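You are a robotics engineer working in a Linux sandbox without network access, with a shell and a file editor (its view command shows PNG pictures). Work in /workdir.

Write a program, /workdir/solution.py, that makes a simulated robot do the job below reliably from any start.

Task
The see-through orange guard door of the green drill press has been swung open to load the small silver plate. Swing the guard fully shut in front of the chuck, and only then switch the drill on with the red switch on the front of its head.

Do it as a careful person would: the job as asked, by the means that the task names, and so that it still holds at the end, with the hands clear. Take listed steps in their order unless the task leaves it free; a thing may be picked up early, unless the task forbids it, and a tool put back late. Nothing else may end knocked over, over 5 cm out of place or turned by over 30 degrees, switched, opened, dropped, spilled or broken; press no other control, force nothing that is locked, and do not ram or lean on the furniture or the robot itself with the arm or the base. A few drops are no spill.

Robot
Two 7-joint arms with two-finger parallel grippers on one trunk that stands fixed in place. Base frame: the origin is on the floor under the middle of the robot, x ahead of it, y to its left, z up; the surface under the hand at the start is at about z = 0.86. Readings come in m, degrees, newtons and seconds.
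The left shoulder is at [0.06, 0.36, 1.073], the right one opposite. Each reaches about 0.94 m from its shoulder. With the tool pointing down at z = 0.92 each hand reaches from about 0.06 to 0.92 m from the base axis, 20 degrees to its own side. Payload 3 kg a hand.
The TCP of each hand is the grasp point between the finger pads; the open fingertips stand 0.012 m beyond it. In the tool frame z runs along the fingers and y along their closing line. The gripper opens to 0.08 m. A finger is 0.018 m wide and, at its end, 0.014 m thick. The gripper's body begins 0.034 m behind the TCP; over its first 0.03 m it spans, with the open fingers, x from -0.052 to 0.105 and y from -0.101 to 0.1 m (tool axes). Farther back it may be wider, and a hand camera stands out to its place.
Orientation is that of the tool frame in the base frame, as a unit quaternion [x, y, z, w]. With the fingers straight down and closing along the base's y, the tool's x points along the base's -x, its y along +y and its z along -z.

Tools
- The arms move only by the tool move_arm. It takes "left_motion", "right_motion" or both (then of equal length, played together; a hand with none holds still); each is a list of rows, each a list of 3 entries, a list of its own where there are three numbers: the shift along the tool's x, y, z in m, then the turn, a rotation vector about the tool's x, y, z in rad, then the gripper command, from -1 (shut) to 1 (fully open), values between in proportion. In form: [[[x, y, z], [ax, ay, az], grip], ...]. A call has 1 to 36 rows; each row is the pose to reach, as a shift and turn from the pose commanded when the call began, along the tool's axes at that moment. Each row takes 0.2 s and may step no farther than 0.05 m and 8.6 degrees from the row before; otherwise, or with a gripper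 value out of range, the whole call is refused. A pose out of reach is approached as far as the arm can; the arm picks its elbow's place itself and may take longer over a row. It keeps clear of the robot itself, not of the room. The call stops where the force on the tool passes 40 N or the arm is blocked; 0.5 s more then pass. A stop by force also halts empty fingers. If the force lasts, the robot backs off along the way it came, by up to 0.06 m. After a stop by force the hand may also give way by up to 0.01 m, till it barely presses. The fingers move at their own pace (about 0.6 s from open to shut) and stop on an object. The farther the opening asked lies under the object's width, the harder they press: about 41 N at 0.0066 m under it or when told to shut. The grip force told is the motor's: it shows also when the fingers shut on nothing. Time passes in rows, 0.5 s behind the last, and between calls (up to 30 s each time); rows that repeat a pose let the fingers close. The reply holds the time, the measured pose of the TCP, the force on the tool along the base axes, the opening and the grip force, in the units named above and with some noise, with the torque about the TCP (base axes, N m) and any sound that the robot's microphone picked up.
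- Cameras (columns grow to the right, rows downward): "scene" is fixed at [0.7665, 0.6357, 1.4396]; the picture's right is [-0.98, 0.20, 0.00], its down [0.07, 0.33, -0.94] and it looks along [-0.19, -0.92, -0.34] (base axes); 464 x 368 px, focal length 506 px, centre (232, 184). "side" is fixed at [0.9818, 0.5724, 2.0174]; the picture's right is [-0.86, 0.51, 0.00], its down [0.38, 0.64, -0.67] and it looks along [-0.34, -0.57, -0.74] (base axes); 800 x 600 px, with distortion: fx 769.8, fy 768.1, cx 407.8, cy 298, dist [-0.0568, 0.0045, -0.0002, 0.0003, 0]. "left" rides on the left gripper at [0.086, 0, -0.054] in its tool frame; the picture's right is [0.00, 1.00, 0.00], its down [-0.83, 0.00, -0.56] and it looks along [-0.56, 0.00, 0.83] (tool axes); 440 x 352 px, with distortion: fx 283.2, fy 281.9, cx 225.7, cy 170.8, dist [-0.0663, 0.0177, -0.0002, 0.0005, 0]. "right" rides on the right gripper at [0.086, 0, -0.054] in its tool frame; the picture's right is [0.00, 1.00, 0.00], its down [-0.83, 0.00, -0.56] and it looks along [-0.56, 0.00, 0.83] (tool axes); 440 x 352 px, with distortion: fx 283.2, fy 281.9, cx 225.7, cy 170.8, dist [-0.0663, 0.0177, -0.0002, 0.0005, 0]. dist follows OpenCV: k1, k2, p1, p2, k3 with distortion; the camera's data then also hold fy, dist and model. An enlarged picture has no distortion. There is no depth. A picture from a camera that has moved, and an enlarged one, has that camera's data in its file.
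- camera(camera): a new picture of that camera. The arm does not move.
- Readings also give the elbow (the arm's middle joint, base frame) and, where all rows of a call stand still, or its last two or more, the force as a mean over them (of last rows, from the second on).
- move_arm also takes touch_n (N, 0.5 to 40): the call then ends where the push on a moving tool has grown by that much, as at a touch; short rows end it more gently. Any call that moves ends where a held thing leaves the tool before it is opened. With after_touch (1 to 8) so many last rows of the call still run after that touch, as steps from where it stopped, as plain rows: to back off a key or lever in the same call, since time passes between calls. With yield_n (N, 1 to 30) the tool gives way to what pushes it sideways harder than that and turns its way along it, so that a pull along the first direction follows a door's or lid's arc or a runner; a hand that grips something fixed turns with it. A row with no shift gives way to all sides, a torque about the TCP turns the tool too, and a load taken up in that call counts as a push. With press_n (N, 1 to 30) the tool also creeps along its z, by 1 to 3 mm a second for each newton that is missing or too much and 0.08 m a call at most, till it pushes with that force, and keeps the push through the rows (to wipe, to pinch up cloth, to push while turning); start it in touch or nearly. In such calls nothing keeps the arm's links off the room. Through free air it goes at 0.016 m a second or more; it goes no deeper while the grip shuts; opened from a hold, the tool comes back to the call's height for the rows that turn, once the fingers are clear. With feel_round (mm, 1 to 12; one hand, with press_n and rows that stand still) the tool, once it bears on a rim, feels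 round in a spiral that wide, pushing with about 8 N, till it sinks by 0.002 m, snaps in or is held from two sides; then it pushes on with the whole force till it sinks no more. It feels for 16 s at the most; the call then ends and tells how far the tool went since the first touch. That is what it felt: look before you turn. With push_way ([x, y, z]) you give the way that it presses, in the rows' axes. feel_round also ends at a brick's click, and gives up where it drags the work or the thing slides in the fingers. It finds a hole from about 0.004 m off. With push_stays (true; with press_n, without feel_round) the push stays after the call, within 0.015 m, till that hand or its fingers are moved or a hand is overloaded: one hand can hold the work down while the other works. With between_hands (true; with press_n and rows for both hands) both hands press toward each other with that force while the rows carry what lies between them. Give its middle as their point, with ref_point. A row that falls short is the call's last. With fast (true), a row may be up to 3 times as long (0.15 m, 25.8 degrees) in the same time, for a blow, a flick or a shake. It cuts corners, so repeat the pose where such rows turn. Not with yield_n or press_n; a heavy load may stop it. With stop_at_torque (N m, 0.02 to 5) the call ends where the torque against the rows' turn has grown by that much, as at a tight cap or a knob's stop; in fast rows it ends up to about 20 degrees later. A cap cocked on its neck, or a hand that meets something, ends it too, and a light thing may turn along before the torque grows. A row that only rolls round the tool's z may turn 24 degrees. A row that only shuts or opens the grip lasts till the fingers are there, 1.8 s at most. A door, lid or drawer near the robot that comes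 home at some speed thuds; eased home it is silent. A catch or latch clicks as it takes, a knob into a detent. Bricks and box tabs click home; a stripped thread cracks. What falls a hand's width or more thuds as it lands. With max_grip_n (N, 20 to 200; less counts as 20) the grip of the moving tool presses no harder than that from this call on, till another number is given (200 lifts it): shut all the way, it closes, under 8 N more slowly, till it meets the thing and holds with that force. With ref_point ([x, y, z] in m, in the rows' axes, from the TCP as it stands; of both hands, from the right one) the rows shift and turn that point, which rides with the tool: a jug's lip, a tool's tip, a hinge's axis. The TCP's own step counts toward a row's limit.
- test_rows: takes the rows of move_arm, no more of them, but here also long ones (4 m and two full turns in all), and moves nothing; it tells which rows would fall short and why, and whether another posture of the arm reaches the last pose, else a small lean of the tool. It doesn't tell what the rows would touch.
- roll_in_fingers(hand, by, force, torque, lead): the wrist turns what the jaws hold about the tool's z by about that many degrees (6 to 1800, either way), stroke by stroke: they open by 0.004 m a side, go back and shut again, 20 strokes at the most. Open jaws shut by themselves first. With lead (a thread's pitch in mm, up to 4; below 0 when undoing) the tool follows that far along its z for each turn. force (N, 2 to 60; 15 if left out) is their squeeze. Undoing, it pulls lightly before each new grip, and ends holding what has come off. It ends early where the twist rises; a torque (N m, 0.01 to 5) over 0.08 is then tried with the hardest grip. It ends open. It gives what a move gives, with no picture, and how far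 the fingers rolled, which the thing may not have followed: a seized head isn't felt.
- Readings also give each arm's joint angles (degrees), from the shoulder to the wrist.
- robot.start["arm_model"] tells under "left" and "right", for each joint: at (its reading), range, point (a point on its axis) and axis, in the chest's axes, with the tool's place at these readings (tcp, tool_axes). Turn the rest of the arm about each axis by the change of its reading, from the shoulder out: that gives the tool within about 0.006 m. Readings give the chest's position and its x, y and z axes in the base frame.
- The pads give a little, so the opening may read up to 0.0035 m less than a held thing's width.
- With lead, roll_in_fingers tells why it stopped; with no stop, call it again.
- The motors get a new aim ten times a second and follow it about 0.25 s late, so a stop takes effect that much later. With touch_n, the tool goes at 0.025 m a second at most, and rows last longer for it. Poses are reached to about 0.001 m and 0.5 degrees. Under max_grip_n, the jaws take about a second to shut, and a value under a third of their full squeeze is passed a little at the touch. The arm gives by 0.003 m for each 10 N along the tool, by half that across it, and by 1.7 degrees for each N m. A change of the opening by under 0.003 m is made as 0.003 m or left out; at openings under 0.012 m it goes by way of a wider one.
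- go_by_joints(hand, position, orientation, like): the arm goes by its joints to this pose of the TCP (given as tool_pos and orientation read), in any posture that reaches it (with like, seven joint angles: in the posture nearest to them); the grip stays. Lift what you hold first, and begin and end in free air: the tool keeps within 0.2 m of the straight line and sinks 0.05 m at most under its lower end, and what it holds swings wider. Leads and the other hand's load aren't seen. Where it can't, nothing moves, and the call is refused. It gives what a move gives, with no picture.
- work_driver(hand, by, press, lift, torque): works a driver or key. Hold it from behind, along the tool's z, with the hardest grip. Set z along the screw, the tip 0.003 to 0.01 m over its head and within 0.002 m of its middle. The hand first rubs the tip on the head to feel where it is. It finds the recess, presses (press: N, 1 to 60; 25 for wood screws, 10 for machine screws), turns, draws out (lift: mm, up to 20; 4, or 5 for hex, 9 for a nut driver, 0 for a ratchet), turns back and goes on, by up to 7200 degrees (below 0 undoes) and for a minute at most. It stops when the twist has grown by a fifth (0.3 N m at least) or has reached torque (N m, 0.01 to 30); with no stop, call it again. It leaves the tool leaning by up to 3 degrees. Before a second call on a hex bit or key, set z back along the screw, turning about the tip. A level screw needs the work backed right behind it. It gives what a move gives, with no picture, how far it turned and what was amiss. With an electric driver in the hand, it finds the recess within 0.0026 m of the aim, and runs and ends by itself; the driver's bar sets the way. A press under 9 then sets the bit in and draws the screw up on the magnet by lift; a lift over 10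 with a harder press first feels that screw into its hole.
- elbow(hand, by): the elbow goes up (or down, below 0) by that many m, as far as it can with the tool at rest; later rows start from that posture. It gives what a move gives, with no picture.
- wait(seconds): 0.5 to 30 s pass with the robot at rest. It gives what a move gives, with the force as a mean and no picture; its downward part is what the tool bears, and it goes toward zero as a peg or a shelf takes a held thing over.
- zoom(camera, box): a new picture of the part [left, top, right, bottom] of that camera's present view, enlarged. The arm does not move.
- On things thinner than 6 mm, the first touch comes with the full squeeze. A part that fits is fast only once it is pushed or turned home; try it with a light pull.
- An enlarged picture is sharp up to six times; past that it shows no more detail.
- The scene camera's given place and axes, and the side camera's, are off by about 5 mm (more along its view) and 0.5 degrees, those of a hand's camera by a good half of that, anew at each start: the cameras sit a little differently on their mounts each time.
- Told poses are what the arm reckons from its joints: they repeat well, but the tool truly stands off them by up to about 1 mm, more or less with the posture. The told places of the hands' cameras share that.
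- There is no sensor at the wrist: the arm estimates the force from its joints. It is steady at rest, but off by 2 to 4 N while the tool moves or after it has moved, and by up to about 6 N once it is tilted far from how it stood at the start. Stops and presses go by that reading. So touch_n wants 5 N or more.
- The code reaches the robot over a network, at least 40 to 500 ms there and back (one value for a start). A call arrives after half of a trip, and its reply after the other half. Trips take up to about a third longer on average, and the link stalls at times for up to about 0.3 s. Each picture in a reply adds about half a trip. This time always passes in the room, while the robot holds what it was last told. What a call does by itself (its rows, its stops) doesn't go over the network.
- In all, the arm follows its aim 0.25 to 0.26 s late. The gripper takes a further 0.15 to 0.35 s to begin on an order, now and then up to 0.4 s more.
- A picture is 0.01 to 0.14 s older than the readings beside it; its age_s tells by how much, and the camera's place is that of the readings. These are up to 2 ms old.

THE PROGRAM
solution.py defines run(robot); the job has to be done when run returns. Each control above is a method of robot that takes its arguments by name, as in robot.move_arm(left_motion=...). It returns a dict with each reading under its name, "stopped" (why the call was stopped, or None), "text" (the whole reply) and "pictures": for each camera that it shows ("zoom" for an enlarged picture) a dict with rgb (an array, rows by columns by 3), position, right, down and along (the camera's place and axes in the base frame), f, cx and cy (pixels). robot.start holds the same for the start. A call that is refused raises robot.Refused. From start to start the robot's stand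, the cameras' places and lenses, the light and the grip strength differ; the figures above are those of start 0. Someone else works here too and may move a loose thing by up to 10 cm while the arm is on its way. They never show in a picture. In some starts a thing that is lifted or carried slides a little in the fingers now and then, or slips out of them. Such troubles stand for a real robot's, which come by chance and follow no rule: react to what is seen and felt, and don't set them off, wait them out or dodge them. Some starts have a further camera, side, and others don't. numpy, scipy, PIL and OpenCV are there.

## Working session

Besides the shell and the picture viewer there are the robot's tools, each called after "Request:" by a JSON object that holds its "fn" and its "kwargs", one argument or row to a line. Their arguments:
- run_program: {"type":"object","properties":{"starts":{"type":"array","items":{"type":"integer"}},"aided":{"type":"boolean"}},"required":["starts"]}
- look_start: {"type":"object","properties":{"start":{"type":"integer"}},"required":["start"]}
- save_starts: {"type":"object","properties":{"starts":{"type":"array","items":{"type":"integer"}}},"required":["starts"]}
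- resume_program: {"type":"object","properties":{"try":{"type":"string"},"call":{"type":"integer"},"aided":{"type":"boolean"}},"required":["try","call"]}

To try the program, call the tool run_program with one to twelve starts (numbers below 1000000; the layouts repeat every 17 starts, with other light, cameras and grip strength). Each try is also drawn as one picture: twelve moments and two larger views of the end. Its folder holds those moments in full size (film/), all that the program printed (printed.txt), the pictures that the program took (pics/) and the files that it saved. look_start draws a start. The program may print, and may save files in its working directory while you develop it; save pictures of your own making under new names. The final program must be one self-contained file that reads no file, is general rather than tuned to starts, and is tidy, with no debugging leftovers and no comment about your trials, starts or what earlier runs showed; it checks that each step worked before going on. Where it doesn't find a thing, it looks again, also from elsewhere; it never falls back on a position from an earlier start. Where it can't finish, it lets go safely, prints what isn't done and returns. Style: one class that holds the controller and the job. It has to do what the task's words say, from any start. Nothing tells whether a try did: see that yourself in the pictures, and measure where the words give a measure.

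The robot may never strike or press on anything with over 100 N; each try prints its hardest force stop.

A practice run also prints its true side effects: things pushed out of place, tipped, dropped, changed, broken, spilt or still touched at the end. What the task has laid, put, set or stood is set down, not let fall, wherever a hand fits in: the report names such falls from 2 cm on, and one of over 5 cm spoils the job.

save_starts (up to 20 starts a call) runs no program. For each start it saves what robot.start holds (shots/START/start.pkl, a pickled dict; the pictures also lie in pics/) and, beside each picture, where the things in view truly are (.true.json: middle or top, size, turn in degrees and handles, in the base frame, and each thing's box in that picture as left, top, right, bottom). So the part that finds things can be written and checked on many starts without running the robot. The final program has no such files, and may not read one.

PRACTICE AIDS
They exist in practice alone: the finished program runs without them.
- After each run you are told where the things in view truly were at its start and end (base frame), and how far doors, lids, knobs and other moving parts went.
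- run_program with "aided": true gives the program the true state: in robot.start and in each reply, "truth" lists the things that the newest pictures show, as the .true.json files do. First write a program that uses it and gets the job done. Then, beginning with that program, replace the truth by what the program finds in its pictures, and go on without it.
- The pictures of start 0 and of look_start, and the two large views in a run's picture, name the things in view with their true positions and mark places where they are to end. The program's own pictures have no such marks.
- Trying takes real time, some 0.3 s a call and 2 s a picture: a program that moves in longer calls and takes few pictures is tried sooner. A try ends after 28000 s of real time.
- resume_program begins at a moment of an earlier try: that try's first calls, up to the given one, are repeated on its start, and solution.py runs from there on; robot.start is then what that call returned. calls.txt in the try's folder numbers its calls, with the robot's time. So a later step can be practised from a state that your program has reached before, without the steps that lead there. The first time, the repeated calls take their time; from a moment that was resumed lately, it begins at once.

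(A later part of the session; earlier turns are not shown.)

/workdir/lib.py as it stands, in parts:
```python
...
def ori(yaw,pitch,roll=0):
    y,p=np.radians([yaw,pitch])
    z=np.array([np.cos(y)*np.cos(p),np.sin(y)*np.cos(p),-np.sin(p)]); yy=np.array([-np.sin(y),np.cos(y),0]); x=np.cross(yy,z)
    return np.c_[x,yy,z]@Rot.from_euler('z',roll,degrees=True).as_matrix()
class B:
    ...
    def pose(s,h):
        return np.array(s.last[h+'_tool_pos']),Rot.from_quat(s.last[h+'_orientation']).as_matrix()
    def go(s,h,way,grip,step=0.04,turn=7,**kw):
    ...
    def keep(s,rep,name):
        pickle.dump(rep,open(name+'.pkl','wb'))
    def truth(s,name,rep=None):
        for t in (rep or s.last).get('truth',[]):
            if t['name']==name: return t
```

Request:
{"fn": "run_program", "kwargs": {
  "starts": [1],
  "aided": true
}}

```text
start 1: the program crashed; ended at 32 s after 38 calls; force stops 1, the hardest at 40 N; side effects: none; picture: runs/003_start1/film.png
truly, at the start (base frame, m): drill chuck guard middle [0.882, -0.005, 1.027], turned to 90.0 degrees (shut 0.0, open 100.0); bench drill switch middle [0.881, -0.075, 1.154], turned to -0.0 degrees (shut 0.0, open 60.0); bench drill lever middle [0.869, -0.153, 1.273], turned to -0.0 degrees (shut 0.0, open 80.0); folder clamp middle [0.618, -0.483, 1.042], turned to 0.0 degrees (shut 0.0, open 70.0); bench drill speed dial middle [0.925, -0.119, 1.241], turned to 60.0 degrees (shut 0.0, open 120.0); sheet folder lever middle [0.48, -0.437, 0.943], turned to -0.0 degrees (shut 0.0, open 90.0)
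truly, at the end (base frame, m): drill chuck guard middle [0.865, -0.055, 1.027], turned to 32.5 degrees (shut 0.0, open 100.0); bench drill switch middle [0.881, -0.075, 1.154], turned to -0.0 degrees (shut 0.0, open 60.0); drill quill middle [0.925, -0.119, 1.075], slid to -0.0 (shut -0.002, open 0.068); drill chuck middle [0.925, -0.119, 1.009], turned to 0.0 degrees (shut 0.0, open 360.0); bench drill lever middle [0.869, -0.153, 1.273], turned to -0.0 degrees (shut 0.0, open 80.0); bench drill speed dial middle [0.925, -0.119, 1.241], turned to 60.0 degrees (shut 0.0, open 120.0); alloy plate middle [0.925, -0.119, 0.893], turned -45.0 degrees; bench drill cord middle [1.024, -0.315, 0.932]
truly, parts that move: drill chuck guard turns from 0 (shut) to 100 (open) degrees: 90 at the start, 32.5 to 90 on the way, 32.5 at the end; bench drill switch turns from 0 (shut) to 60 (open) degrees: -0 at the start, -0 to -0 on the way, -0 at the end; bench drill lever turns from 0 (shut) to 80 (open) degrees: -0 at the start, -0 to -0 on the way, -0 at the end; folder clamp turns from 0 (shut) to 70 (open) degrees: 0 at the start, 0 to 0 on the way, 0 at the end; bench drill speed dial turns from 0 (shut) to 120 (open) degrees: 60 at the start, 60 to 60 on the way, 60 at the end; sheet folder lever turns from 0 (shut) to 90 (open) degrees: -0 at the start, -0 to -0 on the way, -0 at the end; drill quill slides from -2 (shut) to 68 (open) mm: -0 at the start, -0 to -0 on the way, -0 at the end; drill chuck turns from 0 (shut) to 360 (open) degrees: 0 at the start, 0 to 0 on the way, 0 at the end
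d meet the other arm; short by 0.005 m and 0.0 degrees)'] ['stopped', 'text', 'time_s', 'truth', 'pictures']
   aim 10 now 32.5
left 9 t 21.5 stop None err [ 0.0006  0.0421 -0.    ] F [0.3, 0.9, -3.4] q [18.4, 47.6, 13.1, 72.5, 71.3, 15.4, -91.0] pics []
     ['left hand out of reach, approached as far as the arm can: row 1 (row 1: the arm would meet the other arm; short by 0.005 m and 0.0 degrees)'] ['stopped', 'text', 'time_s', 'truth', 'pictures']
   aim 5 now 32.5
left 10 t 22.7 stop None err [-0.0007  0.0473 -0.    ] F [0.3, 0.8, -3.5] q [18.4, 47.6, 13.1, 72.5, 71.3, 15.4, -91.0] pics []
     ['left hand out of reach, approached as far as the arm can: row 1 (row 1: the arm would meet the other arm; short by 0.005 m and 0.0 degrees)'] ['stopped', 'text', 'time_s', 'truth', 'pictures']
   aim 2 now 32.5
left 31 t 24.4 stop None err [-0.0102  0.0592 -0.    ] F [0.3, 1.0, -3.5] q [18.4, 47.6, 13.1, 72.5, 71.3, 15.4, -91.0] pics []
     ['left hand out of reach, approached as far as the arm can: row 2 (row 2: the arm would meet the other arm; short by 0.004 m and 0.0 degrees)'] ['stopped', 'text', 'time_s', 'truth', 'pictures']
   now 32.5 gap 0.0370855300151632
left 7 t 25.7 stop None err [ 0.1397 -0.0907 -0.15  ] F [0.2, 1.0, -3.4] q [18.4, 47.6, 13.1, 72.5, 71.3, 15.4, -91.0] pics []
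   now 32.5
left 9 t 27.9 stop None err [-0.0556 -0.0459 -0.1011] F [0.2, 1.5, -2.6] q [13.8, 64.2, 5.5, 30.7, 47.5, 60.6, -75.9] pics []
right 9 t 31.6 stop stopped in row 7 (left hand): the force on the tool passed its limit at 40 N (the readings are from after the stop) (hand on the other arm); the commanded pose is now the measured one err [-0.0974  0.0238  0.0146] F [0.6, 0.4, 4.6] q [24.8, 24.0, 5.3, 90.7, -79.3, 42.9, 96.8] pics []
Traceback (most recent call last):
  File "solution.py", line 76, in run
    l=b.go('right',[(tip(0.012,h),R)],-1,step=0.002,touch_n=25); extra(l)
  File "solution.py", line 21, in go
    s.last=s.r.move_arm(**{h+'_motion':rows},**kw)
           ~~~~~~~~~~~~^^^^^^^^^^^^^^^^^^^^^^^^^^^
Refused: the rows must be a list of 1 to 36 entries
```

```bash
cd /workdir; head -30 runs/003_start1/printed.txt | cut -c1-900
```

```text
right 6 t 1.9 stop None err [-0.0002 -0.0003  0.0009] F [1.8, 2.7, 5.3] q [13.4, -0.2, 11.3, 116.6, -27.2, 29.4, 40.6] pics []
{'stopped': None, 'text': 'every row is in reach', 'every row is in reach': '', 'pictures': {}}
{'stopped': None, 'text': 'left hand would fall short: row 2 (row 2: the arm is stretched; short by 0.239 m and 0.0 degrees; no clear posture reaches the last pose from here)', 'left hand would fall short': 'row 2 (row 2: the arm is stretched; short by 0.239 m and 0.0 degrees; no clear posture reaches the last pose from here)', 'pictures': {}}
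left 14 t 7.3 stop None err [0.0001 0.0011 0.001 ] F [0.6, 1.5, -1.1] q [8.7, 54.5, 15.5, 61.9, 56.9, 23.8, -83.0] pics []
left 7 t 9.7 stop None err [ 0.0003 -0.001  -0.001 ] F [0.0, 1.1, -2.1] q [8.8, 51.0, 18.5, 68.6, 60.0, 19.2, -86.5] pics []
     [] ['stopped', 'text', 'time_s', 'truth', 'pictures']
   aim 85 now 87.4
left 3 t 11.3 stop None err [-0.0001 -0.0003 -0.0003] F [0.2, 0.9, -2.5] q [8.1, 49.2, 20.5, 71.8, 62.0, 17.4, -89.2] pics []
     [] ['stopped', 'text', 'time_s', 'truth', 'pictures']
   aim 75 now 78.1
left 5 t 13.3 stop None err [-0.0004 -0.0001 -0.    ] F [0.6, 0.4, -2.1] q [8.5, 47.8, 22.2, 74.6, 63.5, 14.9, -90.7] pics []
     [] ['stopped', 'text', 'time_s', 'truth', 'pictures']
   aim 60 now 63.0
left 5 t 15.3 stop None err [ 0.0002  0.0007 -0.0002] F [-0.1, 0.7, -1.8] q [10.6, 47.6, 21.9, 75.0, 63.0, 12.9, -88.6] pics []
     [] ['stopped', 'text', 'time_s', 'truth', 'pictures']
   aim 45 now 48.0
left 5 t 17.9 stop None err [ 0.     -0.     -0.0001] F [-0.7, 2.0, -3.1] q [18.6, 47.6, 13.0, 72.5, 71.5, 14.9, -90.9] pics []
     [] ['stopped', 'text', 'time_s', 'truth', 'pictures']
   aim 30 now 32.5
left 4 t 19.1 stop None err [ 0.0026  0.0162 -0.    ] F [0.1, 0.8, -3.5] q [18.4, 47.6, 13.1, 72.5, 71.3, 15.4, -91.0] pics []
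     ['left hand out of reach, approached as far as the arm can: row 1 (row 1: the arm would meet the other arm; short by 0.004 m and 0.0 degrees)'] ['stopped', 'text', 'time_s', 'truth', 'pictures']
   aim 20 now 32.5
left 7 t 20.3 stop None err [ 0.0021  0.0334 -0.    ] F [0.3, 0.9, -3.5] q [18.4, 47.6, 13.1, 72.5, 71.3, 15.4, -91.0] pics []
     ['left hand out of reach, approached as far as the arm can: row 1 (row 1: the arm would meet the other arm; short by 0.005 m and 0.0 degrees)'] ['stopped', 'text', 'time_s', 'truth', 'pictures']
   aim 10 now 32.5
left 9 t 21.5 stop None err [ 0.0006  0.0421 -0.    ] F [0.3, 0.9, -3.4] q [18.4, 47.6, 13.1, 72.5, 71.3, 15.4, -91.0] pics []
     ['left hand out of reach, approached as far as the arm can: row 1 (row 1: the arm would meet the other arm; short by 0.005 m and 0.0 degrees)'] ['stopped', 'text', 'time_s', 'truth', 'pictures']
   aim 5 now 32.5
left 10 t 22.7 stop None err [-0.0007  0.0473 -0.    ] F [0.3, 0.8, -3.5] q [18.4, 47.6, 13.1, 72.5, 71.3, 15.4, -91.0] pics []
     ['left hand out of reach, approached as far as the arm can: row 1 (row 1: the arm would meet the other arm; short by 0.005 m and 0.0 degrees)'] ['stopped', 'text', 'time_s', 'truth', 'pictures']
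```

View /workdir/runs/003_start1/film.png

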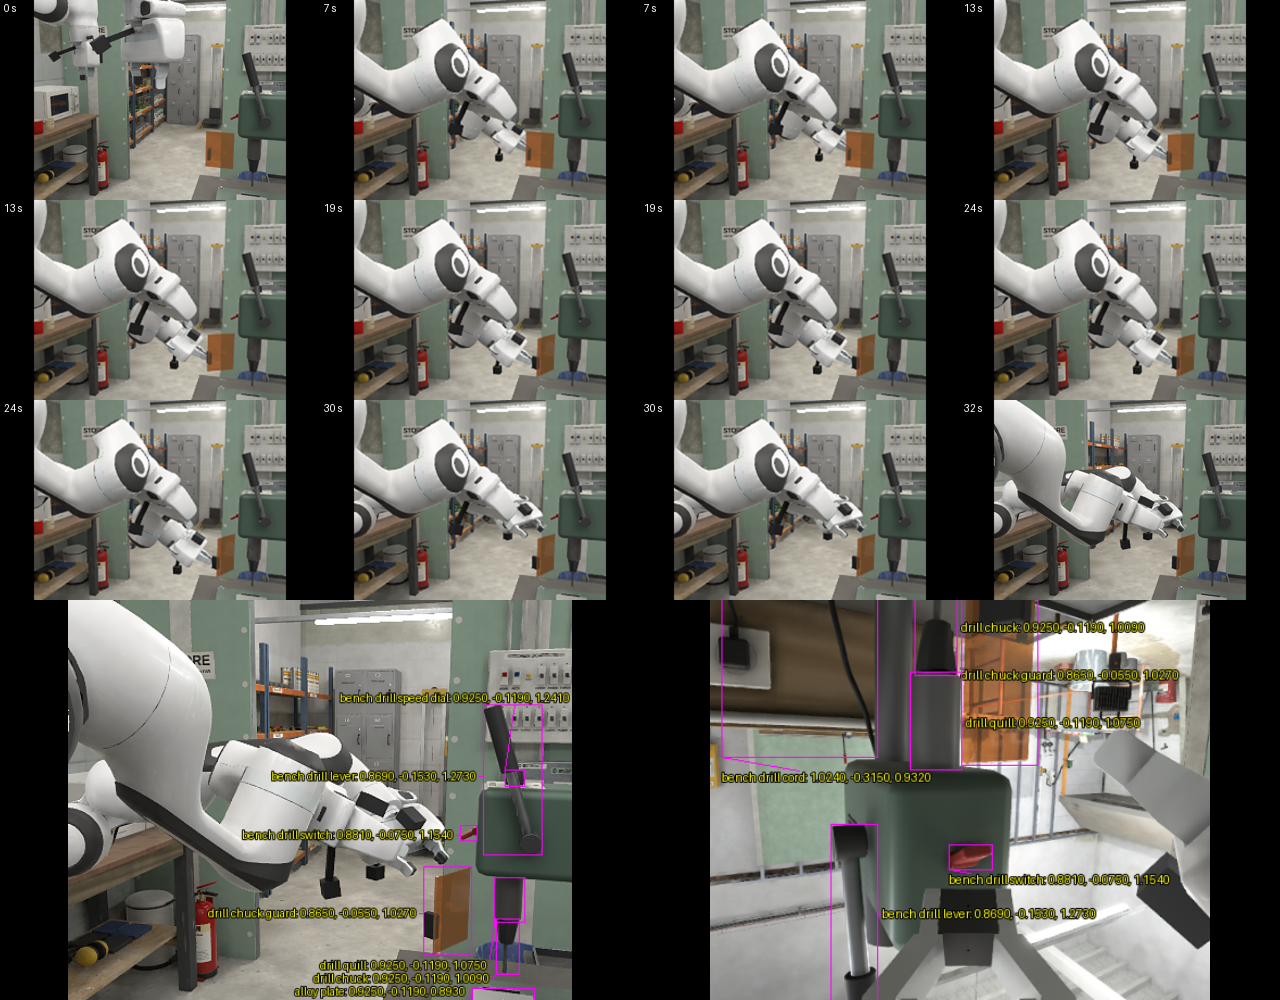

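```bash
cd /workdir; cat lib.py > solution.py; cat >> solution.py <<'E'
def run(robot):
    b=B(robot)
    g=b.truth('drill chuck guard'); w=b.truth('bench drill switch')
    n=np.array([-1,1,0])/2**.5; u=np.array([1,1,0])/2**.5; z=np.array([0,0,1.])
    S=np.array(w['pivot']); H=np.array(g['pivot']); H[2]=1.01
    def view(h,campos,look,grip=1):
        d=look-campos; d/=np.linalg.norm(d)
        yaw=np.degrees(np.arctan2(d[1],d[0])); pitch=-np.degrees(np.arcsin(d[2]))+34.2
        R=ori(yaw,pitch); p=campos-R@np.array([0.086,0,-0.054])
        return b.go(h,[(p,R)],grip)
    def extra(l):
        print('    ',[x for x in l['text'].split('\n') if not x.startswith(('left_','right_','chest','time_s','left joints','right joints'))], [k for k in l if not k.startswith(('left','right','chest'))])
    def now(name):
        return b.truth(name,robot.camera(camera='scene'))['now']
    b.go('right',[([0.45,-0.36,1.3],ori(20,60))],1)
    R=ori(-50,30)
    corner=np.array([-0.009,-0.014,0.012])
    def at(th,gap=0):
        t=np.radians(th); e=-u*np.cos(t)+n*np.sin(t); m=n*np.cos(t)+u*np.sin(t)
        r=0.082+0.010*np.clip(1-th/30,0,1)
        return H+r*e+(0.028+gap)*m-R@corner
    b.go('left',[(at(90,0.025)+0.10*n+0.05*z,R),(at(90,0.025),R)],-1)
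    b.keep(robot.camera(camera='left'),'l0')
    b.go('left',[(at(th),R) for th in range(90,19,-5)],-1,step=0.01)
    for th in [15,10,7,4]:
        l=b.go('left',[(at(th),R)],-1,step=0.002); extra(l)
        print('   aim',th,'now',now('drill chuck guard'))
    b.keep(robot.camera(camera='left'),'l4')
    l=b.go('left',[(at(0,-0.012),R)],-1,step=0.002,touch_n=15); extra(l)
    print('   now',now('drill chuck guard'),'gap',(b.pose('left')[0]-at(0))@n)
    b.keep(robot.zoom(camera='scene',box=[300,180,440,330]),'z0')
    b.go('left',[(at(0,0.08),R),(at(0,0.2)+0.15*z,R)],-1)
    print('   now',now('drill chuck guard'))
    b.keep(robot.camera(camera='left'),'l_shut')
    b.go('left',[([0.45,0.36,1.3],ori(-35,55))],1)
    view('right',S+0.22*n-0.25*u,S-0.10*z)
    robot.wait(seconds=0.5)
    b.keep(robot.camera(camera='right'),'c_shut')
    zb=[345,195,395,235]
    b.keep(robot.zoom(camera='scene',box=zb),'z1')
    R=ori(-25,15)
    edge=np.array([-0.009,0,0.012])
    tip=lambda a,h:S+a*n+h*z-R@edge
    b.go('right',[(tip(0.08,-0.03),R),(tip(0.012,-0.03),R)],-1)
    b.keep(robot.camera(camera='right'),'r0')
    for h in [-0.022,-0.018,-0.014,-0.01,-0.006,-0.002,0.002]:
        l=b.go('right',[(tip(0.012,h),R)],-1,step=0.002,touch_n=25); extra(l)
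        print('   h',h,'now',now('bench drill switch'))
        if h==-0.014: b.keep(robot.zoom(camera='scene',box=zb),'z2')
    b.keep(robot.zoom(camera='scene',box=zb),'z3')
    b.go('right',[(tip(0.012,-0.005),R),(tip(0.1,-0.005),R)],-1); extra(b.last)
    b.keep(robot.camera(camera='right'),'r1')
    b.keep(robot.zoom(camera='scene',box=zb),'z4')
    extra(robot.wait(seconds=2))
    view('right',S+0.22*n-0.25*u,S-0.10*z)
    b.keep(robot.camera(camera='right'),'c_end')
E
```

```text
(no output)
```

Request:
{"fn": "run_program", "kwargs": {
  "starts": [1],
  "aided": true
}}

```text
start 1: the program ran to its end; ended at 56 s after 48 calls; force stops 0; side effects: none; picture: runs/004_start1/film.png
truly, at the start (base frame, m): drill chuck guard middle [0.882, -0.005, 1.027], turned to 90.0 degrees (shut 0.0, open 100.0); bench drill switch middle [0.881, -0.075, 1.154], turned to -0.0 degrees (shut 0.0, open 60.0); bench drill lever middle [0.869, -0.153, 1.273], turned to -0.0 degrees (shut 0.0, open 80.0); folder clamp middle [0.618, -0.483, 1.042], turned to 0.0 degrees (shut 0.0, open 70.0); bench drill speed dial middle [0.925, -0.119, 1.241], turned to 60.0 degrees (shut 0.0, open 120.0); sheet folder lever middle [0.48, -0.437, 0.943], turned to -0.0 degrees (shut 0.0, open 90.0)
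truly, at the end (base frame, m): drill chuck guard middle [0.879, -0.082, 1.027], turned to 0.0 degrees (shut 0.0, open 100.0); bench drill switch middle [0.881, -0.075, 1.166], turned to 60.0 degrees (shut 0.0, open 60.0); bench drill lever middle [0.869, -0.153, 1.273], turned to -0.0 degrees (shut 0.0, open 80.0); bench drill speed dial middle [0.925, -0.119, 1.241], turned to 60.0 degrees (shut 0.0, open 120.0); drill quill middle [0.925, -0.119, 1.075], slid to 0.0 (shut -0.002, open 0.068); drill chuck middle [0.925, -0.119, 1.009], turned to 91094.6 degrees (shut 0.0, open 360.0); alloy plate middle [0.925, -0.119, 0.893], turned -45.0 degrees; folder clamp middle [0.618, -0.483, 1.042], turned to 0.0 degrees (shut 0.0, open 70.0); sheet folder lever middle [0.48, -0.437, 0.943], turned to -0.0 degrees (shut 0.0, open 90.0)
truly, parts that move: drill chuck guard turns from 0 (shut) to 100 (open) degrees: 90 at the start, -0 to 90 on the way, 0 at the end; bench drill switch turns from 0 (shut) to 60 (open) degrees: -0 at the start, -0 to 60 on the way, 60 at the end; bench drill lever turns from 0 (shut) to 80 (open) degrees: -0 at the start, -0 to -0 on the way, -0 at the end; folder clamp turns from 0 (shut) to 70 (open) degrees: 0 at the start, 0 to 0 on the way, 0 at the end; bench drill speed dial turns from 0 (shut) to 120 (open) degrees: 60 at the start, 60 to 60 on the way, 60 at the end; sheet folder lever turns from 0 (shut) to 90 (open) degrees: -0 at the start, -0 to -0 on the way, -0 at the end; drill chuck turns from 0 (shut) to 360 (open) degrees: 0 at the start, 0 to 91094.6 on the way, 91094.6 at the end; drill quill slides from -2 (shut) to 68 (open) mm: -0 at the start, -0 to -0 on the way, 0 at the end
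t"] ['stopped', 'text', 'time_s', 'heard', 'stopped in row 9 (left hand)', 'truth', 'pictures']
   now -0.0 gap -0.0026538710875207874
left 8 t 24.7 stop None err [-0.0012 -0.0016 -0.0008] F [1.5, 0.4, -1.4] q [-11.0, 9.0, 38.5, 111.8, 76.4, 17.0, -92.2] pics []
   now 0.0
left 11 t 28.3 stop None err [-0.0004 -0.0002  0.0009] F [-0.8, 0.2, -2.5] q [-27.2, -45.8, 10.5, 133.6, 36.9, 72.0, -58.9] pics []
right 9 t 30.8 stop None err [ 0.0003 -0.0001 -0.0003] F [0.8, 2.3, 3.5] q [3.8, -0.1, 20.8, 116.7, -27.7, 29.2, 41.4] pics []
right 9 t 35.1 stop None err [-0.0001  0.0007  0.0006] F [0.5, 1.1, 3.8] q [21.0, 43.0, 8.8, 66.9, -92.2, 51.8, 103.2] pics []
right 4 t 36.9 stop None err [-0.0002 -0.0007  0.0001] F [1.1, 1.9, 3.9] q [21.1, 42.7, 8.9, 66.5, -91.5, 52.4, 102.3] pics []
     [] ['stopped', 'text', 'time_s', 'truth', 'pictures']
   h -0.022 now -0.0
right 2 t 38.3 stop None err [ 0.0004  0.0001 -0.0001] F [0.7, 1.2, 4.6] q [21.1, 42.8, 9.0, 65.9, -91.1, 52.6, 101.6] pics []
     [] ['stopped', 'text', 'time_s', 'truth', 'pictures']
   h -0.018 now 0.0
right 3 t 40.0 stop None err [-0.0003  0.0009 -0.0027] F [1.1, 3.6, -2.8] q [21.3, 42.6, 8.8, 66.2, -91.5, 52.6, 102.0] pics []
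     [] ['stopped', 'text', 'time_s', 'truth', 'pictures']
   h -0.014 now 6.0
right 4 t 42.8 stop None err [ 0.0001 -0.0007  0.0021] F [-0.1, 0.2, 2.8] q [21.0, 42.1, 9.0, 65.8, -90.9, 52.3, 100.9] pics []
     ['heard: click'] ['stopped', 'text', 'time_s', 'heard', 'truth', 'pictures']
   h -0.01 now 59.9
right 2 t 44.2 stop None err [ 0.0002 -0.0006  0.0003] F [0.5, 1.3, 3.4] q [20.8, 42.1, 9.3, 65.6, -90.2, 52.3, 100.1] pics []
     [] ['stopped', 'text', 'time_s', 'truth', 'pictures']
   h -0.006 now 59.9
right 2 t 46.4 stop None err [0.0004 0.0001 0.0003] F [2.8, 2.3, 3.7] q [21.1, 42.0, 9.1, 65.2, -90.4, 52.5, 100.0] pics []
     [] ['stopped', 'text', 'time_s', 'truth', 'pictures']
   h -0.002 now 59.9
right 2 t 47.7 stop None err [-0.0004  0.0004 -0.0011] F [3.5, 1.9, 0.0] q [21.0, 41.8, 9.2, 65.3, -90.1, 52.6, 99.7] pics []
     [] ['stopped', 'text', 'time_s', 'truth', 'pictures']
   h 0.002 now 60.0
right 4 t 49.8 stop None err [ 0.     -0.0004  0.002 ] F [3.1, 1.8, 3.1] q [27.2, 36.6, 10.0, 73.7, -90.2, 59.5, 104.4] pics []
     [] ['stopped', 'text', 'time_s', 'truth', 'pictures']
     [] ['stopped', 'text', 'time_s', 'truth', 'pictures']
right 7 t 55.4 stop None err [-0.0007  0.0004 -0.0007] F [-0.3, 3.1, 3.9] q [5.0, -0.4, 19.6, 117.2, -27.7, 28.5, 41.5] pics []
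```

```bash
cd /workdir; head -19 runs/004_start1/printed.txt | cut -c1-500; python - <<'E'
import pickle
from PIL import Image
names=['l0','l4','l_shut','c_shut','z0','z1','z2','z4','r0','r1','c_end']
im=Image.new('RGB',(440*4,352*3))
for i,k in enumerate(names):
    p=list(pickle.load(open(f'runs/004_start1/{k}.pkl','rb'))['pictures'].values())[0]
    a=p['rgb'] if k[0]=='z' else p['rgb'][::-1,::-1]
    im.paste(Image.fromarray(a).resize((440,352)),(i%4*440,i//4*352))
im.save('m.png')
E
```

```text
right 6 t 1.9 stop None err [ 0.0005  0.     -0.0004] F [1.4, 3.2, 4.3] q [12.7, -46.8, -11.6, 135.2, 0.4, 62.0, -17.7] pics []
left 14 t 6.1 stop None err [-0.0001  0.0003  0.0017] F [-0.6, 0.7, -2.7] q [8.6, 54.4, 15.7, 62.0, 57.1, 23.7, -83.3] pics []
left 17 t 11.2 stop None err [ 0.     -0.0002 -0.0012] F [-0.1, -0.2, -2.8] q [15.0, 49.8, 20.8, 71.9, 60.9, 10.9, -85.0] pics []
left 5 t 12.9 stop None err [-0.0001 -0.0008 -0.0006] F [0.1, 1.2, -1.6] q [16.3, 50.4, 19.9, 70.7, 59.9, 10.8, -83.3] pics []
     [] ['stopped', 'text', 'time_s', 'truth', 'pictures']
   aim 15 now 17.4
left 4 t 14.7 stop None err [0.0008 0.0004 0.0009] F [0.0, 1.4, -2.3] q [17.6, 51.2, 18.8, 69.2, 58.7, 11.0, -81.4] pics []
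     [] ['stopped', 'text', 'time_s', 'truth', 'pictures']
   aim 10 now 12.8
left 3 t 16.3 stop None err [-0.0002 -0.0002 -0.0007] F [-0.9, 0.4, -2.5] q [18.2, 51.9, 18.6, 68.2, 58.4, 11.2, -80.4] pics []
     [] ['stopped', 'text', 'time_s', 'truth', 'pictures']
   aim 7 now 9.7
left 3 t 17.9 stop None err [0.0003 0.0004 0.0009] F [-0.3, 1.8, -2.7] q [19.3, 52.4, 17.5, 67.1, 57.2, 11.4, -78.9] pics []
     [] ['stopped', 'text', 'time_s', 'truth', 'pictures']
   aim 4 now 6.8
left 10 t 21.0 stop stopped in row 9 (left hand): the force on the tool changed by as much as was asked; the commanded pose now lies on the row's line, as far along as the tool got err [-0.0055  0.0077  0.0002] F [-3.6, 1.8, -1.6] q [20.9, 54.3, 15.8, 63.9, 55.3, 12.2, -76.0] pics []
     ['heard: thud', "stopped in row 9 (left hand): the force on the tool changed by as much as was asked; the commanded pose now lies on the row's line, as far along as the tool got"] ['stopped', 'text', 'time_s', 'heard', 'stopped in row 9 (left hand)', 'truth', 'pictures']
   now -0.0 gap -0.0026538710875207874
left 8 t 24.7 stop None err [-0.0012 -0.0016 -0.0008] F [1.5, 0.4, -1.4] q [-11.0, 9.0, 38.5, 111.8, 76.4, 17.0, -92.2] pics []
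```

View /workdir/m.png

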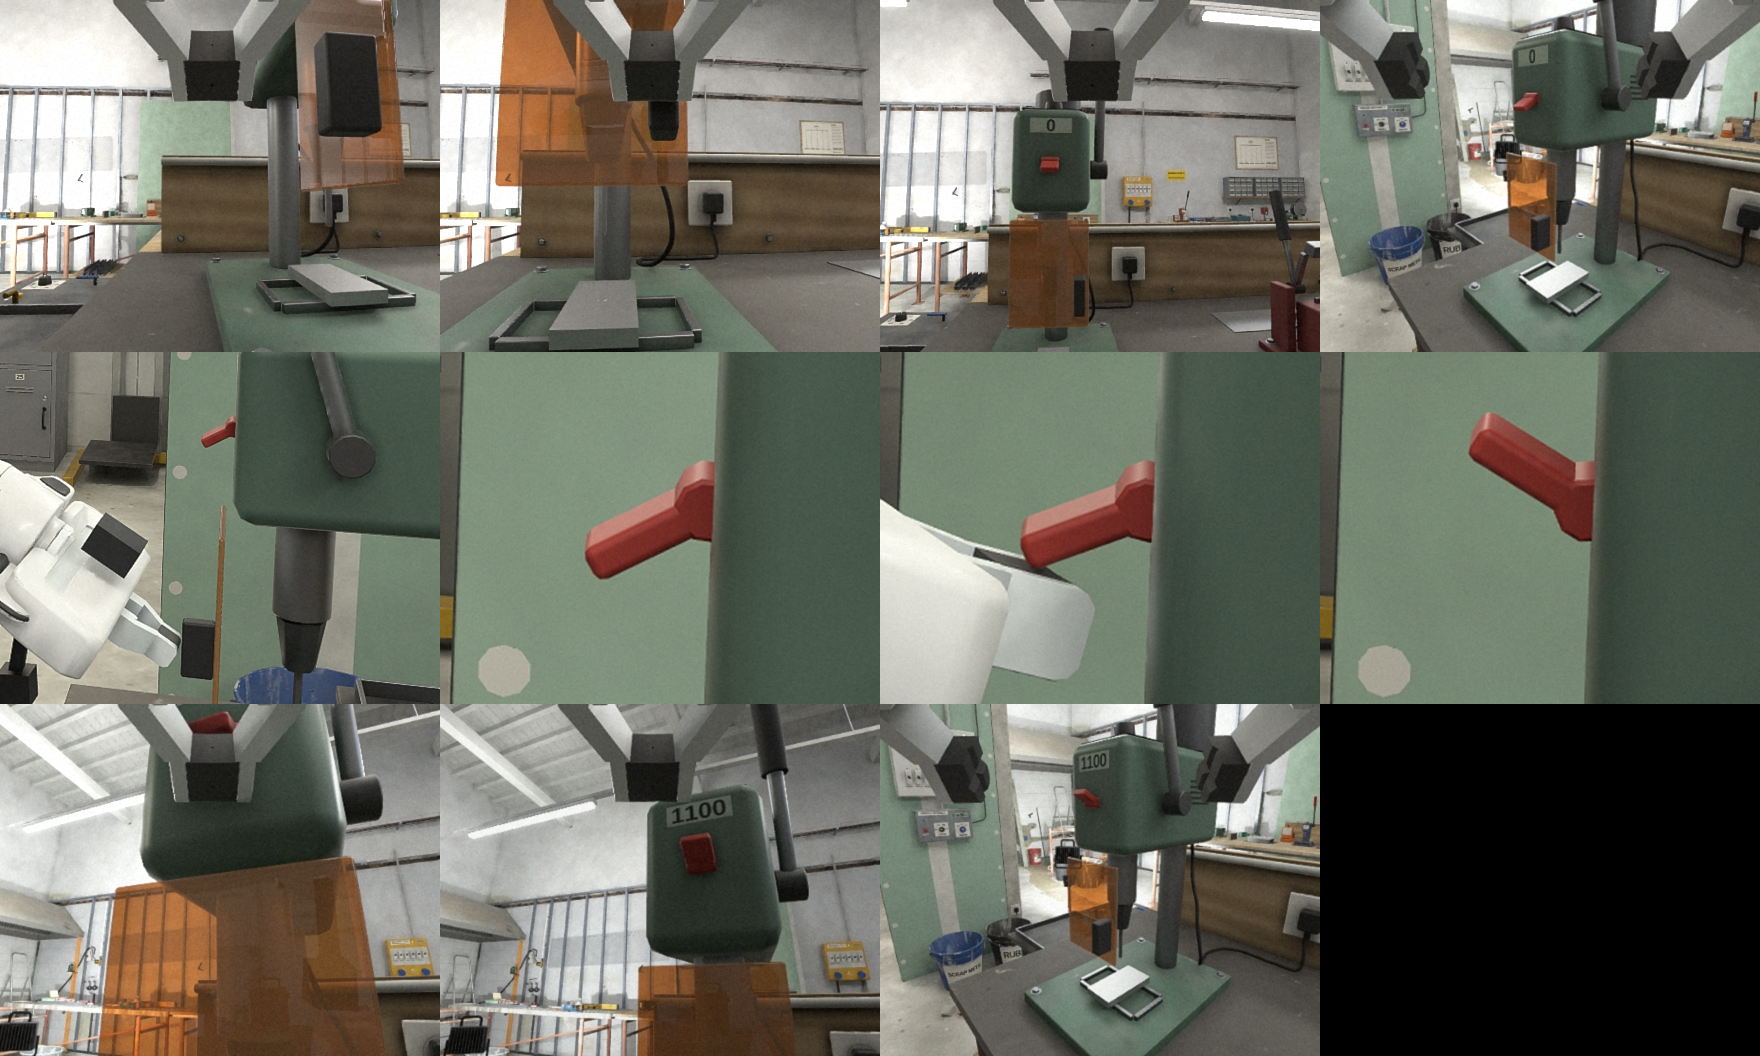

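```bash
cd /workdir; cat > collect.py <<'E'
import numpy as np, pickle
from scipy.spatial.transform import Rotation as Rot
Z=np.array([0,0,1.])
def ori(yaw,pitch):
    y,p=np.radians([yaw,pitch])
    z=np.array([np.cos(y)*np.cos(p),np.sin(y)*np.cos(p),-np.sin(p)]); yy=np.array([-np.sin(y),np.cos(y),0])
    return np.c_[np.cross(yy,z),yy,z]
class B:
    def __init__(s,robot):
        s.r=robot; s.last=robot.start; s.data={}
    def pose(s,h):
        return np.array(s.last[h+'_tool_pos']),Rot.from_quat(s.last[h+'_orientation']).as_matrix()
    def go(s,h,way,grip,step=0.045,turn=8,free=True,**kw):
        p0,R0=s.pose(h); p,R=p0,R0; rows=[]
        for p1,R1 in way:
            p1=np.array(p1,float)
            rv=Rot.from_matrix(R.T@R1).as_rotvec()
            n=int(max(1,np.ceil(np.linalg.norm(p1-p)/step),np.ceil(np.degrees(np.linalg.norm(rv))/turn)))
            for t in np.arange(1,n+1)/n:
                rows.append([(R0.T@(p+t*(p1-p)-p0)).tolist(),Rot.from_matrix(R0.T@R@Rot.from_rotvec(rv*t).as_matrix()).as_rotvec().tolist(),grip])
            p,R=p1,R1
        l=s.last=s.r.move_arm(**{h+'_motion':rows},**kw)
        err=s.pose(h)[0]-p
        if not free or l['stopped'] or np.linalg.norm(err)>0.005:
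            print(h,len(rows),'t',l['time_s'],'stop',(l['stopped'] or '')[:60],'err',np.round(err,4),'F',l[h+'_contact_force'],l.get('heard'))
            if free: print(l['text']); raise SystemExit
        return l
    def snap(s,h,name):
        s.r.wait(seconds=0.5)
        s.last=s.r.camera(camera=h); s.data[name]=(h,s.last['pictures'][h],s.last['truth'])
        pickle.dump(s.data,open('data.pkl','wb'))
    def truth(s,name):
        for t in s.last.get('truth',[]):
            if t['name']==name: return t
def run(robot):
    b=B(robot)
    g=b.truth('drill chuck guard'); w=b.truth('bench drill switch')
    for c,p in robot.start['pictures'].items(): b.data['start_'+c]=(c,p,robot.start['truth'])
    n=np.array([-1,1,0])/2**.5; u=np.array([1,1,0])/2**.5; z=Z
    S=np.array(w['pivot']); H=np.array(g['pivot']); H[2]=1.01
    side={'left':1,'right':-1}
    def park(h): b.go(h,[([0.45,0.33*side[h],1.3],ori(-20*side[h],55))],1)
    def view(h,off,name):
        az=np.arctan2(S[1]-0.36*side[h],S[0]-0.06)-np.radians(off)*side[h]
        cam=S-0.35*np.array([np.cos(az),np.sin(az),0])+0.04*z
        R=ori(np.degrees(az),57)
        b.go(h,[(cam-R@np.array([0.086,0,-0.054]),R)],1); b.snap(h,name)
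    for h in side: park(h)
    for h in side: b.snap(h,'survey_'+h)
    view('right',20,'open_r1'); view('right',-10,'open_r0'); park('right')
    view('left',-10,'open_l0'); view('left',30,'open_l1')
    R=ori(-50,30)
    corner=np.array([-0.008,-0.012,0.011])
    def at(th,gap=0):
        t=np.radians(th); e=-u*np.cos(t)+n*np.sin(t); m=n*np.cos(t)+u*np.sin(t)
        r=np.interp(th,[0,30,60,90],[0.092,0.083,0.081,0.078])
        return H+r*e+(0.027+gap)*m-R@corner
    b.go('left',[(at(90,0.025)+0.08*n+0.03*z,R)],-1)
    b.go('left',[(at(90,0.025),R)],-1,step=0.015)
    b.go('left',[(at(th),R) for th in range(90,9,-5)],-1,step=0.01,touch_n=25,free=False)
    b.go('left',[(at(0,-0.012),R)],-1,step=0.0008,touch_n=12,free=False)
    print('gap',(b.pose('left')[0]-at(0))@n)
    b.go('left',[(at(0,0.1),R)],-1)
    view('left',-10,'shut_l0'); park('left')
    view('right',20,'shut_r1'); view('right',-10,'shut_r0')
    R=ori(-25,15)
    edge=np.array([-0.009,0,0.012])
    tip=lambda a,h:S+a*n+h*z-R@edge
    b.go('right',[(tip(0.09,-0.03),R)],-1)
    b.go('right',[(tip(0.010,-0.03),R)],-1,step=0.005,touch_n=10,free=False)
    b.go('right',[(tip(0.010,-0.002),R)],-1,step=0.002,touch_n=35,free=False)
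    b.go('right',[(tip(0.012,-0.008),R),(tip(0.1,-0.008),R)],-1,step=0.015)
    view('right',-10,'on_r0'); view('right',20,'on_r1'); park('right')
E
cp collect.py solution.py
```

```text
(no output)
```

Request:
{"fn": "run_program", "kwargs": {
  "starts": [2,3,5],
  "aided": true
}}

```text
start 2: the program crashed; ended at 7 s after 6 calls; force stops 0; side effects: none; picture: runs/005_start2/film.png
truly, at the start (base frame, m): drill chuck guard middle [0.847, 0.03, 1.027], turned to 90.0 degrees (shut 0.0, open 100.0); bench drill switch middle [0.846, -0.04, 1.154], turned to -0.0 degrees (shut 0.0, open 60.0); bench drill lever middle [0.833, -0.118, 1.273], turned to -0.0 degrees (shut 0.0, open 80.0); folder clamp middle [0.583, -0.447, 1.042], turned to 0.0 degrees (shut 0.0, open 70.0); bench drill speed dial middle [0.89, -0.083, 1.241], turned to 60.0 degrees (shut 0.0, open 120.0); sheet folder lever middle [0.445, -0.401, 0.943], turned to -0.0 degrees (shut 0.0, open 90.0)
truly, at the end (base frame, m): drill chuck guard middle [0.847, 0.03, 1.027], turned to 90.0 degrees (shut 0.0, open 100.0); bench drill switch middle [0.846, -0.04, 1.154], turned to -0.0 degrees (shut 0.0, open 60.0); folder clamp middle [0.583, -0.447, 1.042], turned to 0.0 degrees (shut 0.0, open 70.0); sheet folder lever middle [0.445, -0.401, 0.943], turned to -0.0 degrees (shut 0.0, open 90.0); bench drill lever middle [0.833, -0.118, 1.273], turned to -0.0 degrees (shut 0.0, open 80.0)
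truly, parts that move: drill chuck guard turns from 0 (shut) to 100 (open) degrees: 90 at the start, 90 to 90 on the way, 90 at the end; bench drill switch turns from 0 (shut) to 60 (open) degrees: -0 at the start, -0 to -0 on the way, -0 at the end; bench drill lever turns from 0 (shut) to 80 (open) degrees: -0 at the start, -0 to -0 on the way, -0 at the end; folder clamp turns from 0 (shut) to 70 (open) degrees: 0 at the start, 0 to 0 on the way, 0 at the end; bench drill speed dial turns from 0 (shut) to 120 (open) degrees: 60 at the start, 60 to 60 on the way, 60 at the end; sheet folder lever turns from 0 (shut) to 90 (open) degrees: -0 at the start, -0 to -0 on the way, -0 at the end
Traceback (most recent call last):
  File "solution.py", line 50, in run
    view('right',20,'open_r1'); view('right',-10,'open_r0'); park('right')
    ~~~~^^^^^^^^^^^^^^^^^^^^^^
  File "solution.py", line 47, in view
    b.go(h,[(cam-R@np.array([0.086,0,-0.054]),R)],1); b.snap(h,name)
    ~~~~^^^^^^^^^^^^^^^^^^^^^^^^^^^^^^^^^^^^^^^^^^^^
  File "solution.py", line 14, in go
    p0,R0=s.pose(h); p,R=p0,R0; rows=[]
          ~~~~~~^^^
  File "solution.py", line 12, in pose
    return np.array(s.last[h+'_tool_pos']),Rot.from_quat(s.last[h+'_orientation']).as_matrix()
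                    ~~~~~~^^^^^^^^^^^^^^^
KeyError: 'right_tool_pos'

start 3: the program crashed; ended at 8 s after 6 calls; force stops 0; side effects: none; picture: runs/005_start3/film.png
truly, at the start (base frame, m): drill chuck guard middle [0.847, -0.04, 1.027], turned to 90.0 degrees (shut 0.0, open 100.0); bench drill switch middle [0.846, -0.11, 1.154], turned to -0.0 degrees (shut 0.0, open 60.0); bench drill lever middle [0.833, -0.188, 1.273], turned to -0.0 degrees (shut 0.0, open 80.0)
truly, at the end (base frame, m): drill chuck guard middle [0.847, -0.04, 1.027], turned to 90.0 degrees (shut 0.0, open 100.0); bench drill switch middle [0.846, -0.11, 1.154], turned to -0.0 degrees (shut 0.0, open 60.0); folder clamp middle [0.583, -0.518, 1.042], turned to 0.0 degrees (shut 0.0, open 70.0); sheet folder lever middle [0.445, -0.472, 0.943], turned to -0.0 degrees (shut 0.0, open 90.0); bench drill lever middle [0.833, -0.188, 1.273], turned to -0.0 degrees (shut 0.0, open 80.0)
truly, parts that move: drill chuck guard turns from 0 (shut) to 100 (open) degrees: 90 at the start, 90 to 90 on the way, 90 at the end; bench drill switch turns from 0 (shut) to 60 (open) degrees: -0 at the start, -0 to -0 on the way, -0 at the end; bench drill lever turns from 0 (shut) to 80 (open) degrees: -0 at the start, -0 to -0 on the way, -0 at the end; folder clamp turns from 0 (shut) to 70 (open) degrees: 0 at the start, 0 to 0 on the way, 0 at the end; sheet folder lever turns from 0 (shut) to 90 (open) degrees: -0 at the start, -0 to -0 on the way, -0 at the end
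Traceback (most recent call last):
  File "solution.py", line 50, in run
    view('right',20,'open_r1'); view('right',-10,'open_r0'); park('right')
    ~~~~^^^^^^^^^^^^^^^^^^^^^^
  File "solution.py", line 47, in view
    b.go(h,[(cam-R@np.array([0.086,0,-0.054]),R)],1); b.snap(h,name)
    ~~~~^^^^^^^^^^^^^^^^^^^^^^^^^^^^^^^^^^^^^^^^^^^^
  File "solution.py", line 14, in go
    p0,R0=s.pose(h); p,R=p0,R0; rows=[]
          ~~~~~~^^^
  File "solution.py", line 12, in pose
    return np.array(s.last[h+'_tool_pos']),Rot.from_quat(s.last[h+'_orientation']).as_matrix()
                    ~~~~~~^^^^^^^^^^^^^^^
KeyError: 'right_tool_pos'

start 5: the program crashed; ended at 9 s after 6 calls; force stops 0; side effects: none; picture: runs/005_start5/film.png
truly, at the start (base frame, m): drill chuck guard middle [0.847, 0.03, 1.027], turned to 90.0 degrees (shut 0.0, open 100.0); bench drill switch middle [0.846, -0.04, 1.154], turned to -0.0 degrees (shut 0.0, open 60.0); bench drill lever middle [0.833, -0.118, 1.273], turned to -0.0 degrees (shut 0.0, open 80.0); folder clamp middle [0.583, -0.447, 1.042], turned to 0.0 degrees (shut 0.0, open 70.0); bench drill speed dial middle [0.89, -0.083, 1.241], turned to 60.0 degrees (shut 0.0, open 120.0); sheet folder lever middle [0.445, -0.401, 0.943], turned to -0.0 degrees (shut 0.0, open 90.0)
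truly, at the end (base frame, m): drill chuck guard middle [0.847, 0.03, 1.027], turned to 90.0 degrees (shut 0.0, open 100.0); bench drill switch middle [0.846, -0.04, 1.154], turned to -0.0 degrees (shut 0.0, open 60.0); folder clamp middle [0.583, -0.447, 1.042], turned to 0.0 degrees (shut 0.0, open 70.0); sheet folder lever middle [0.445, -0.401, 0.943], turned to -0.0 degrees (shut 0.0, open 90.0); bench drill lever middle [0.833, -0.118, 1.273], turned to -0.0 degrees (shut 0.0, open 80.0)
truly, parts that move: drill chuck guard turns from 0 (shut) to 100 (open) degrees: 90 at the start, 90 to 90 on the way, 90 at the end; bench drill switch turns from 0 (shut) to 60 (open) degrees: -0 at the start, -0 to -0 on the way, -0 at the end; bench drill lever turns from 0 (shut) to 80 (open) degrees: -0 at the start, -0 to -0 on the way, -0 at the end; folder clamp turns from 0 (shut) to 70 (open) degrees: 0 at the start, 0 to 0 on the way, 0 at the end; bench drill speed dial turns from 0 (shut) to 120 (open) degrees: 60 at the start, 60 to 60 on the way, 60 at the end; sheet folder lever turns from 0 (shut) to 90 (open) degrees: -0 at the start, -0 to -0 on the way, -0 at the end
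Traceback (most recent call last):
  File "solution.py", line 50, in run
    view('right',20,'open_r1'); view('right',-10,'open_r0'); park('right')
    ~~~~^^^^^^^^^^^^^^^^^^^^^^
  File "solution.py", line 47, in view
    b.go(h,[(cam-R@np.array([0.086,0,-0.054]),R)],1); b.snap(h,name)
    ~~~~^^^^^^^^^^^^^^^^^^^^^^^^^^^^^^^^^^^^^^^^^^^^
  File "solution.py", line 14, in go
    p0,R0=s.pose(h); p,R=p0,R0; rows=[]
          ~~~~~~^^^
  File "solution.py", line 12, in pose
    return np.array(s.last[h+'_tool_pos']),Rot.from_quat(s.last[h+'_orientation']).as_matrix()
                    ~~~~~~^^^^^^^^^^^^^^^
KeyError: 'right_tool_pos'
```

```bash
cd /workdir; python - <<'E'
s=open('collect.py').read()
s=s.replace("""        s.r.wait(seconds=0.5)
        s.last=s.r.camera(camera=h); s.data[name]=(h,s.last['pictures'][h],s.last['truth'])""","""        s.last=s.r.wait(seconds=0.5)
        c=s.r.camera(camera=h); s.data[name]=(h,c['pictures'][h],c['truth'])""")
open('collect.py','w').write(s)
E
cp collect.py solution.py
```

```text
(no output)
```

Request:
{"fn": "run_program", "kwargs": {
  "starts": [2],
  "aided": true
}}

```text
start 2: the program ran to its end; ended at 83 s after 45 calls; force stops 0; side effects: none; picture: runs/006_start2/film.png
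truly, at the start (base frame, m): drill chuck guard middle [0.847, 0.03, 1.027], turned to 90.0 degrees (shut 0.0, open 100.0); bench drill switch middle [0.846, -0.04, 1.154], turned to -0.0 degrees (shut 0.0, open 60.0); bench drill lever middle [0.833, -0.118, 1.273], turned to -0.0 degrees (shut 0.0, open 80.0); folder clamp middle [0.583, -0.447, 1.042], turned to 0.0 degrees (shut 0.0, open 70.0); bench drill speed dial middle [0.89, -0.083, 1.241], turned to 60.0 degrees (shut 0.0, open 120.0); sheet folder lever middle [0.445, -0.401, 0.943], turned to -0.0 degrees (shut 0.0, open 90.0)
truly, at the end (base frame, m): drill chuck guard middle [0.844, -0.047, 1.027], turned to 0.0 degrees (shut 0.0, open 100.0); bench drill switch middle [0.846, -0.04, 1.166], turned to 59.9 degrees (shut 0.0, open 60.0); folder clamp middle [0.583, -0.447, 1.042], turned to 0.0 degrees (shut 0.0, open 70.0); sheet folder lever middle [0.445, -0.401, 0.943], turned to -0.0 degrees (shut 0.0, open 90.0); bench drill lever middle [0.833, -0.118, 1.273], turned to -0.0 degrees (shut 0.0, open 80.0)
truly, parts that move: drill chuck guard turns from 0 (shut) to 100 (open) degrees: 90 at the start, -0 to 90 on the way, 0 at the end; bench drill switch turns from 0 (shut) to 60 (open) degrees: -0 at the start, -0 to 59.9 on the way, 59.9 at the end; bench drill lever turns from 0 (shut) to 80 (open) degrees: -0 at the start, -0 to -0 on the way, -0 at the end; folder clamp turns from 0 (shut) to 70 (open) degrees: 0 at the start, 0 to 0 on the way, 0 at the end; bench drill speed dial turns from 0 (shut) to 120 (open) degrees: 60 at the start, 60 to 60 on the way, 60 at the end; sheet folder lever turns from 0 (shut) to 90 (open) degrees: -0 at the start, -0 to -0 on the way, -0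 at the end; drill quill slides from -2 (shut) to 68 (open) mm: -0 at the start, -0 to -0 on the way, 0 at the end; drill chuck turns from 0 (shut) to 360 (open) degrees: 0 at the start, 0 to 63059.1 on the way, 63059.1 at the end
left 19 t 39.2 stop  err [ 0.0006  0.0006 -0.0002] F [2.5, -0.3, -2.0] None
left 36 t 45.3 stop stopped in row 26 (left hand): the force on the tool changed err [-0.0051  0.0113 -0.0007] F [1.9, -0.1, -0.8] thud
gap -0.0003966446301886923
right 16 t 67.3 stop  err [ 0.0005  0.     -0.0004] F [1.3, -3.1, -0.2] None
right 15 t 71.0 stop  err [-0.0004  0.0006 -0.0002] F [2.4, -2.3, -1.8] click
```

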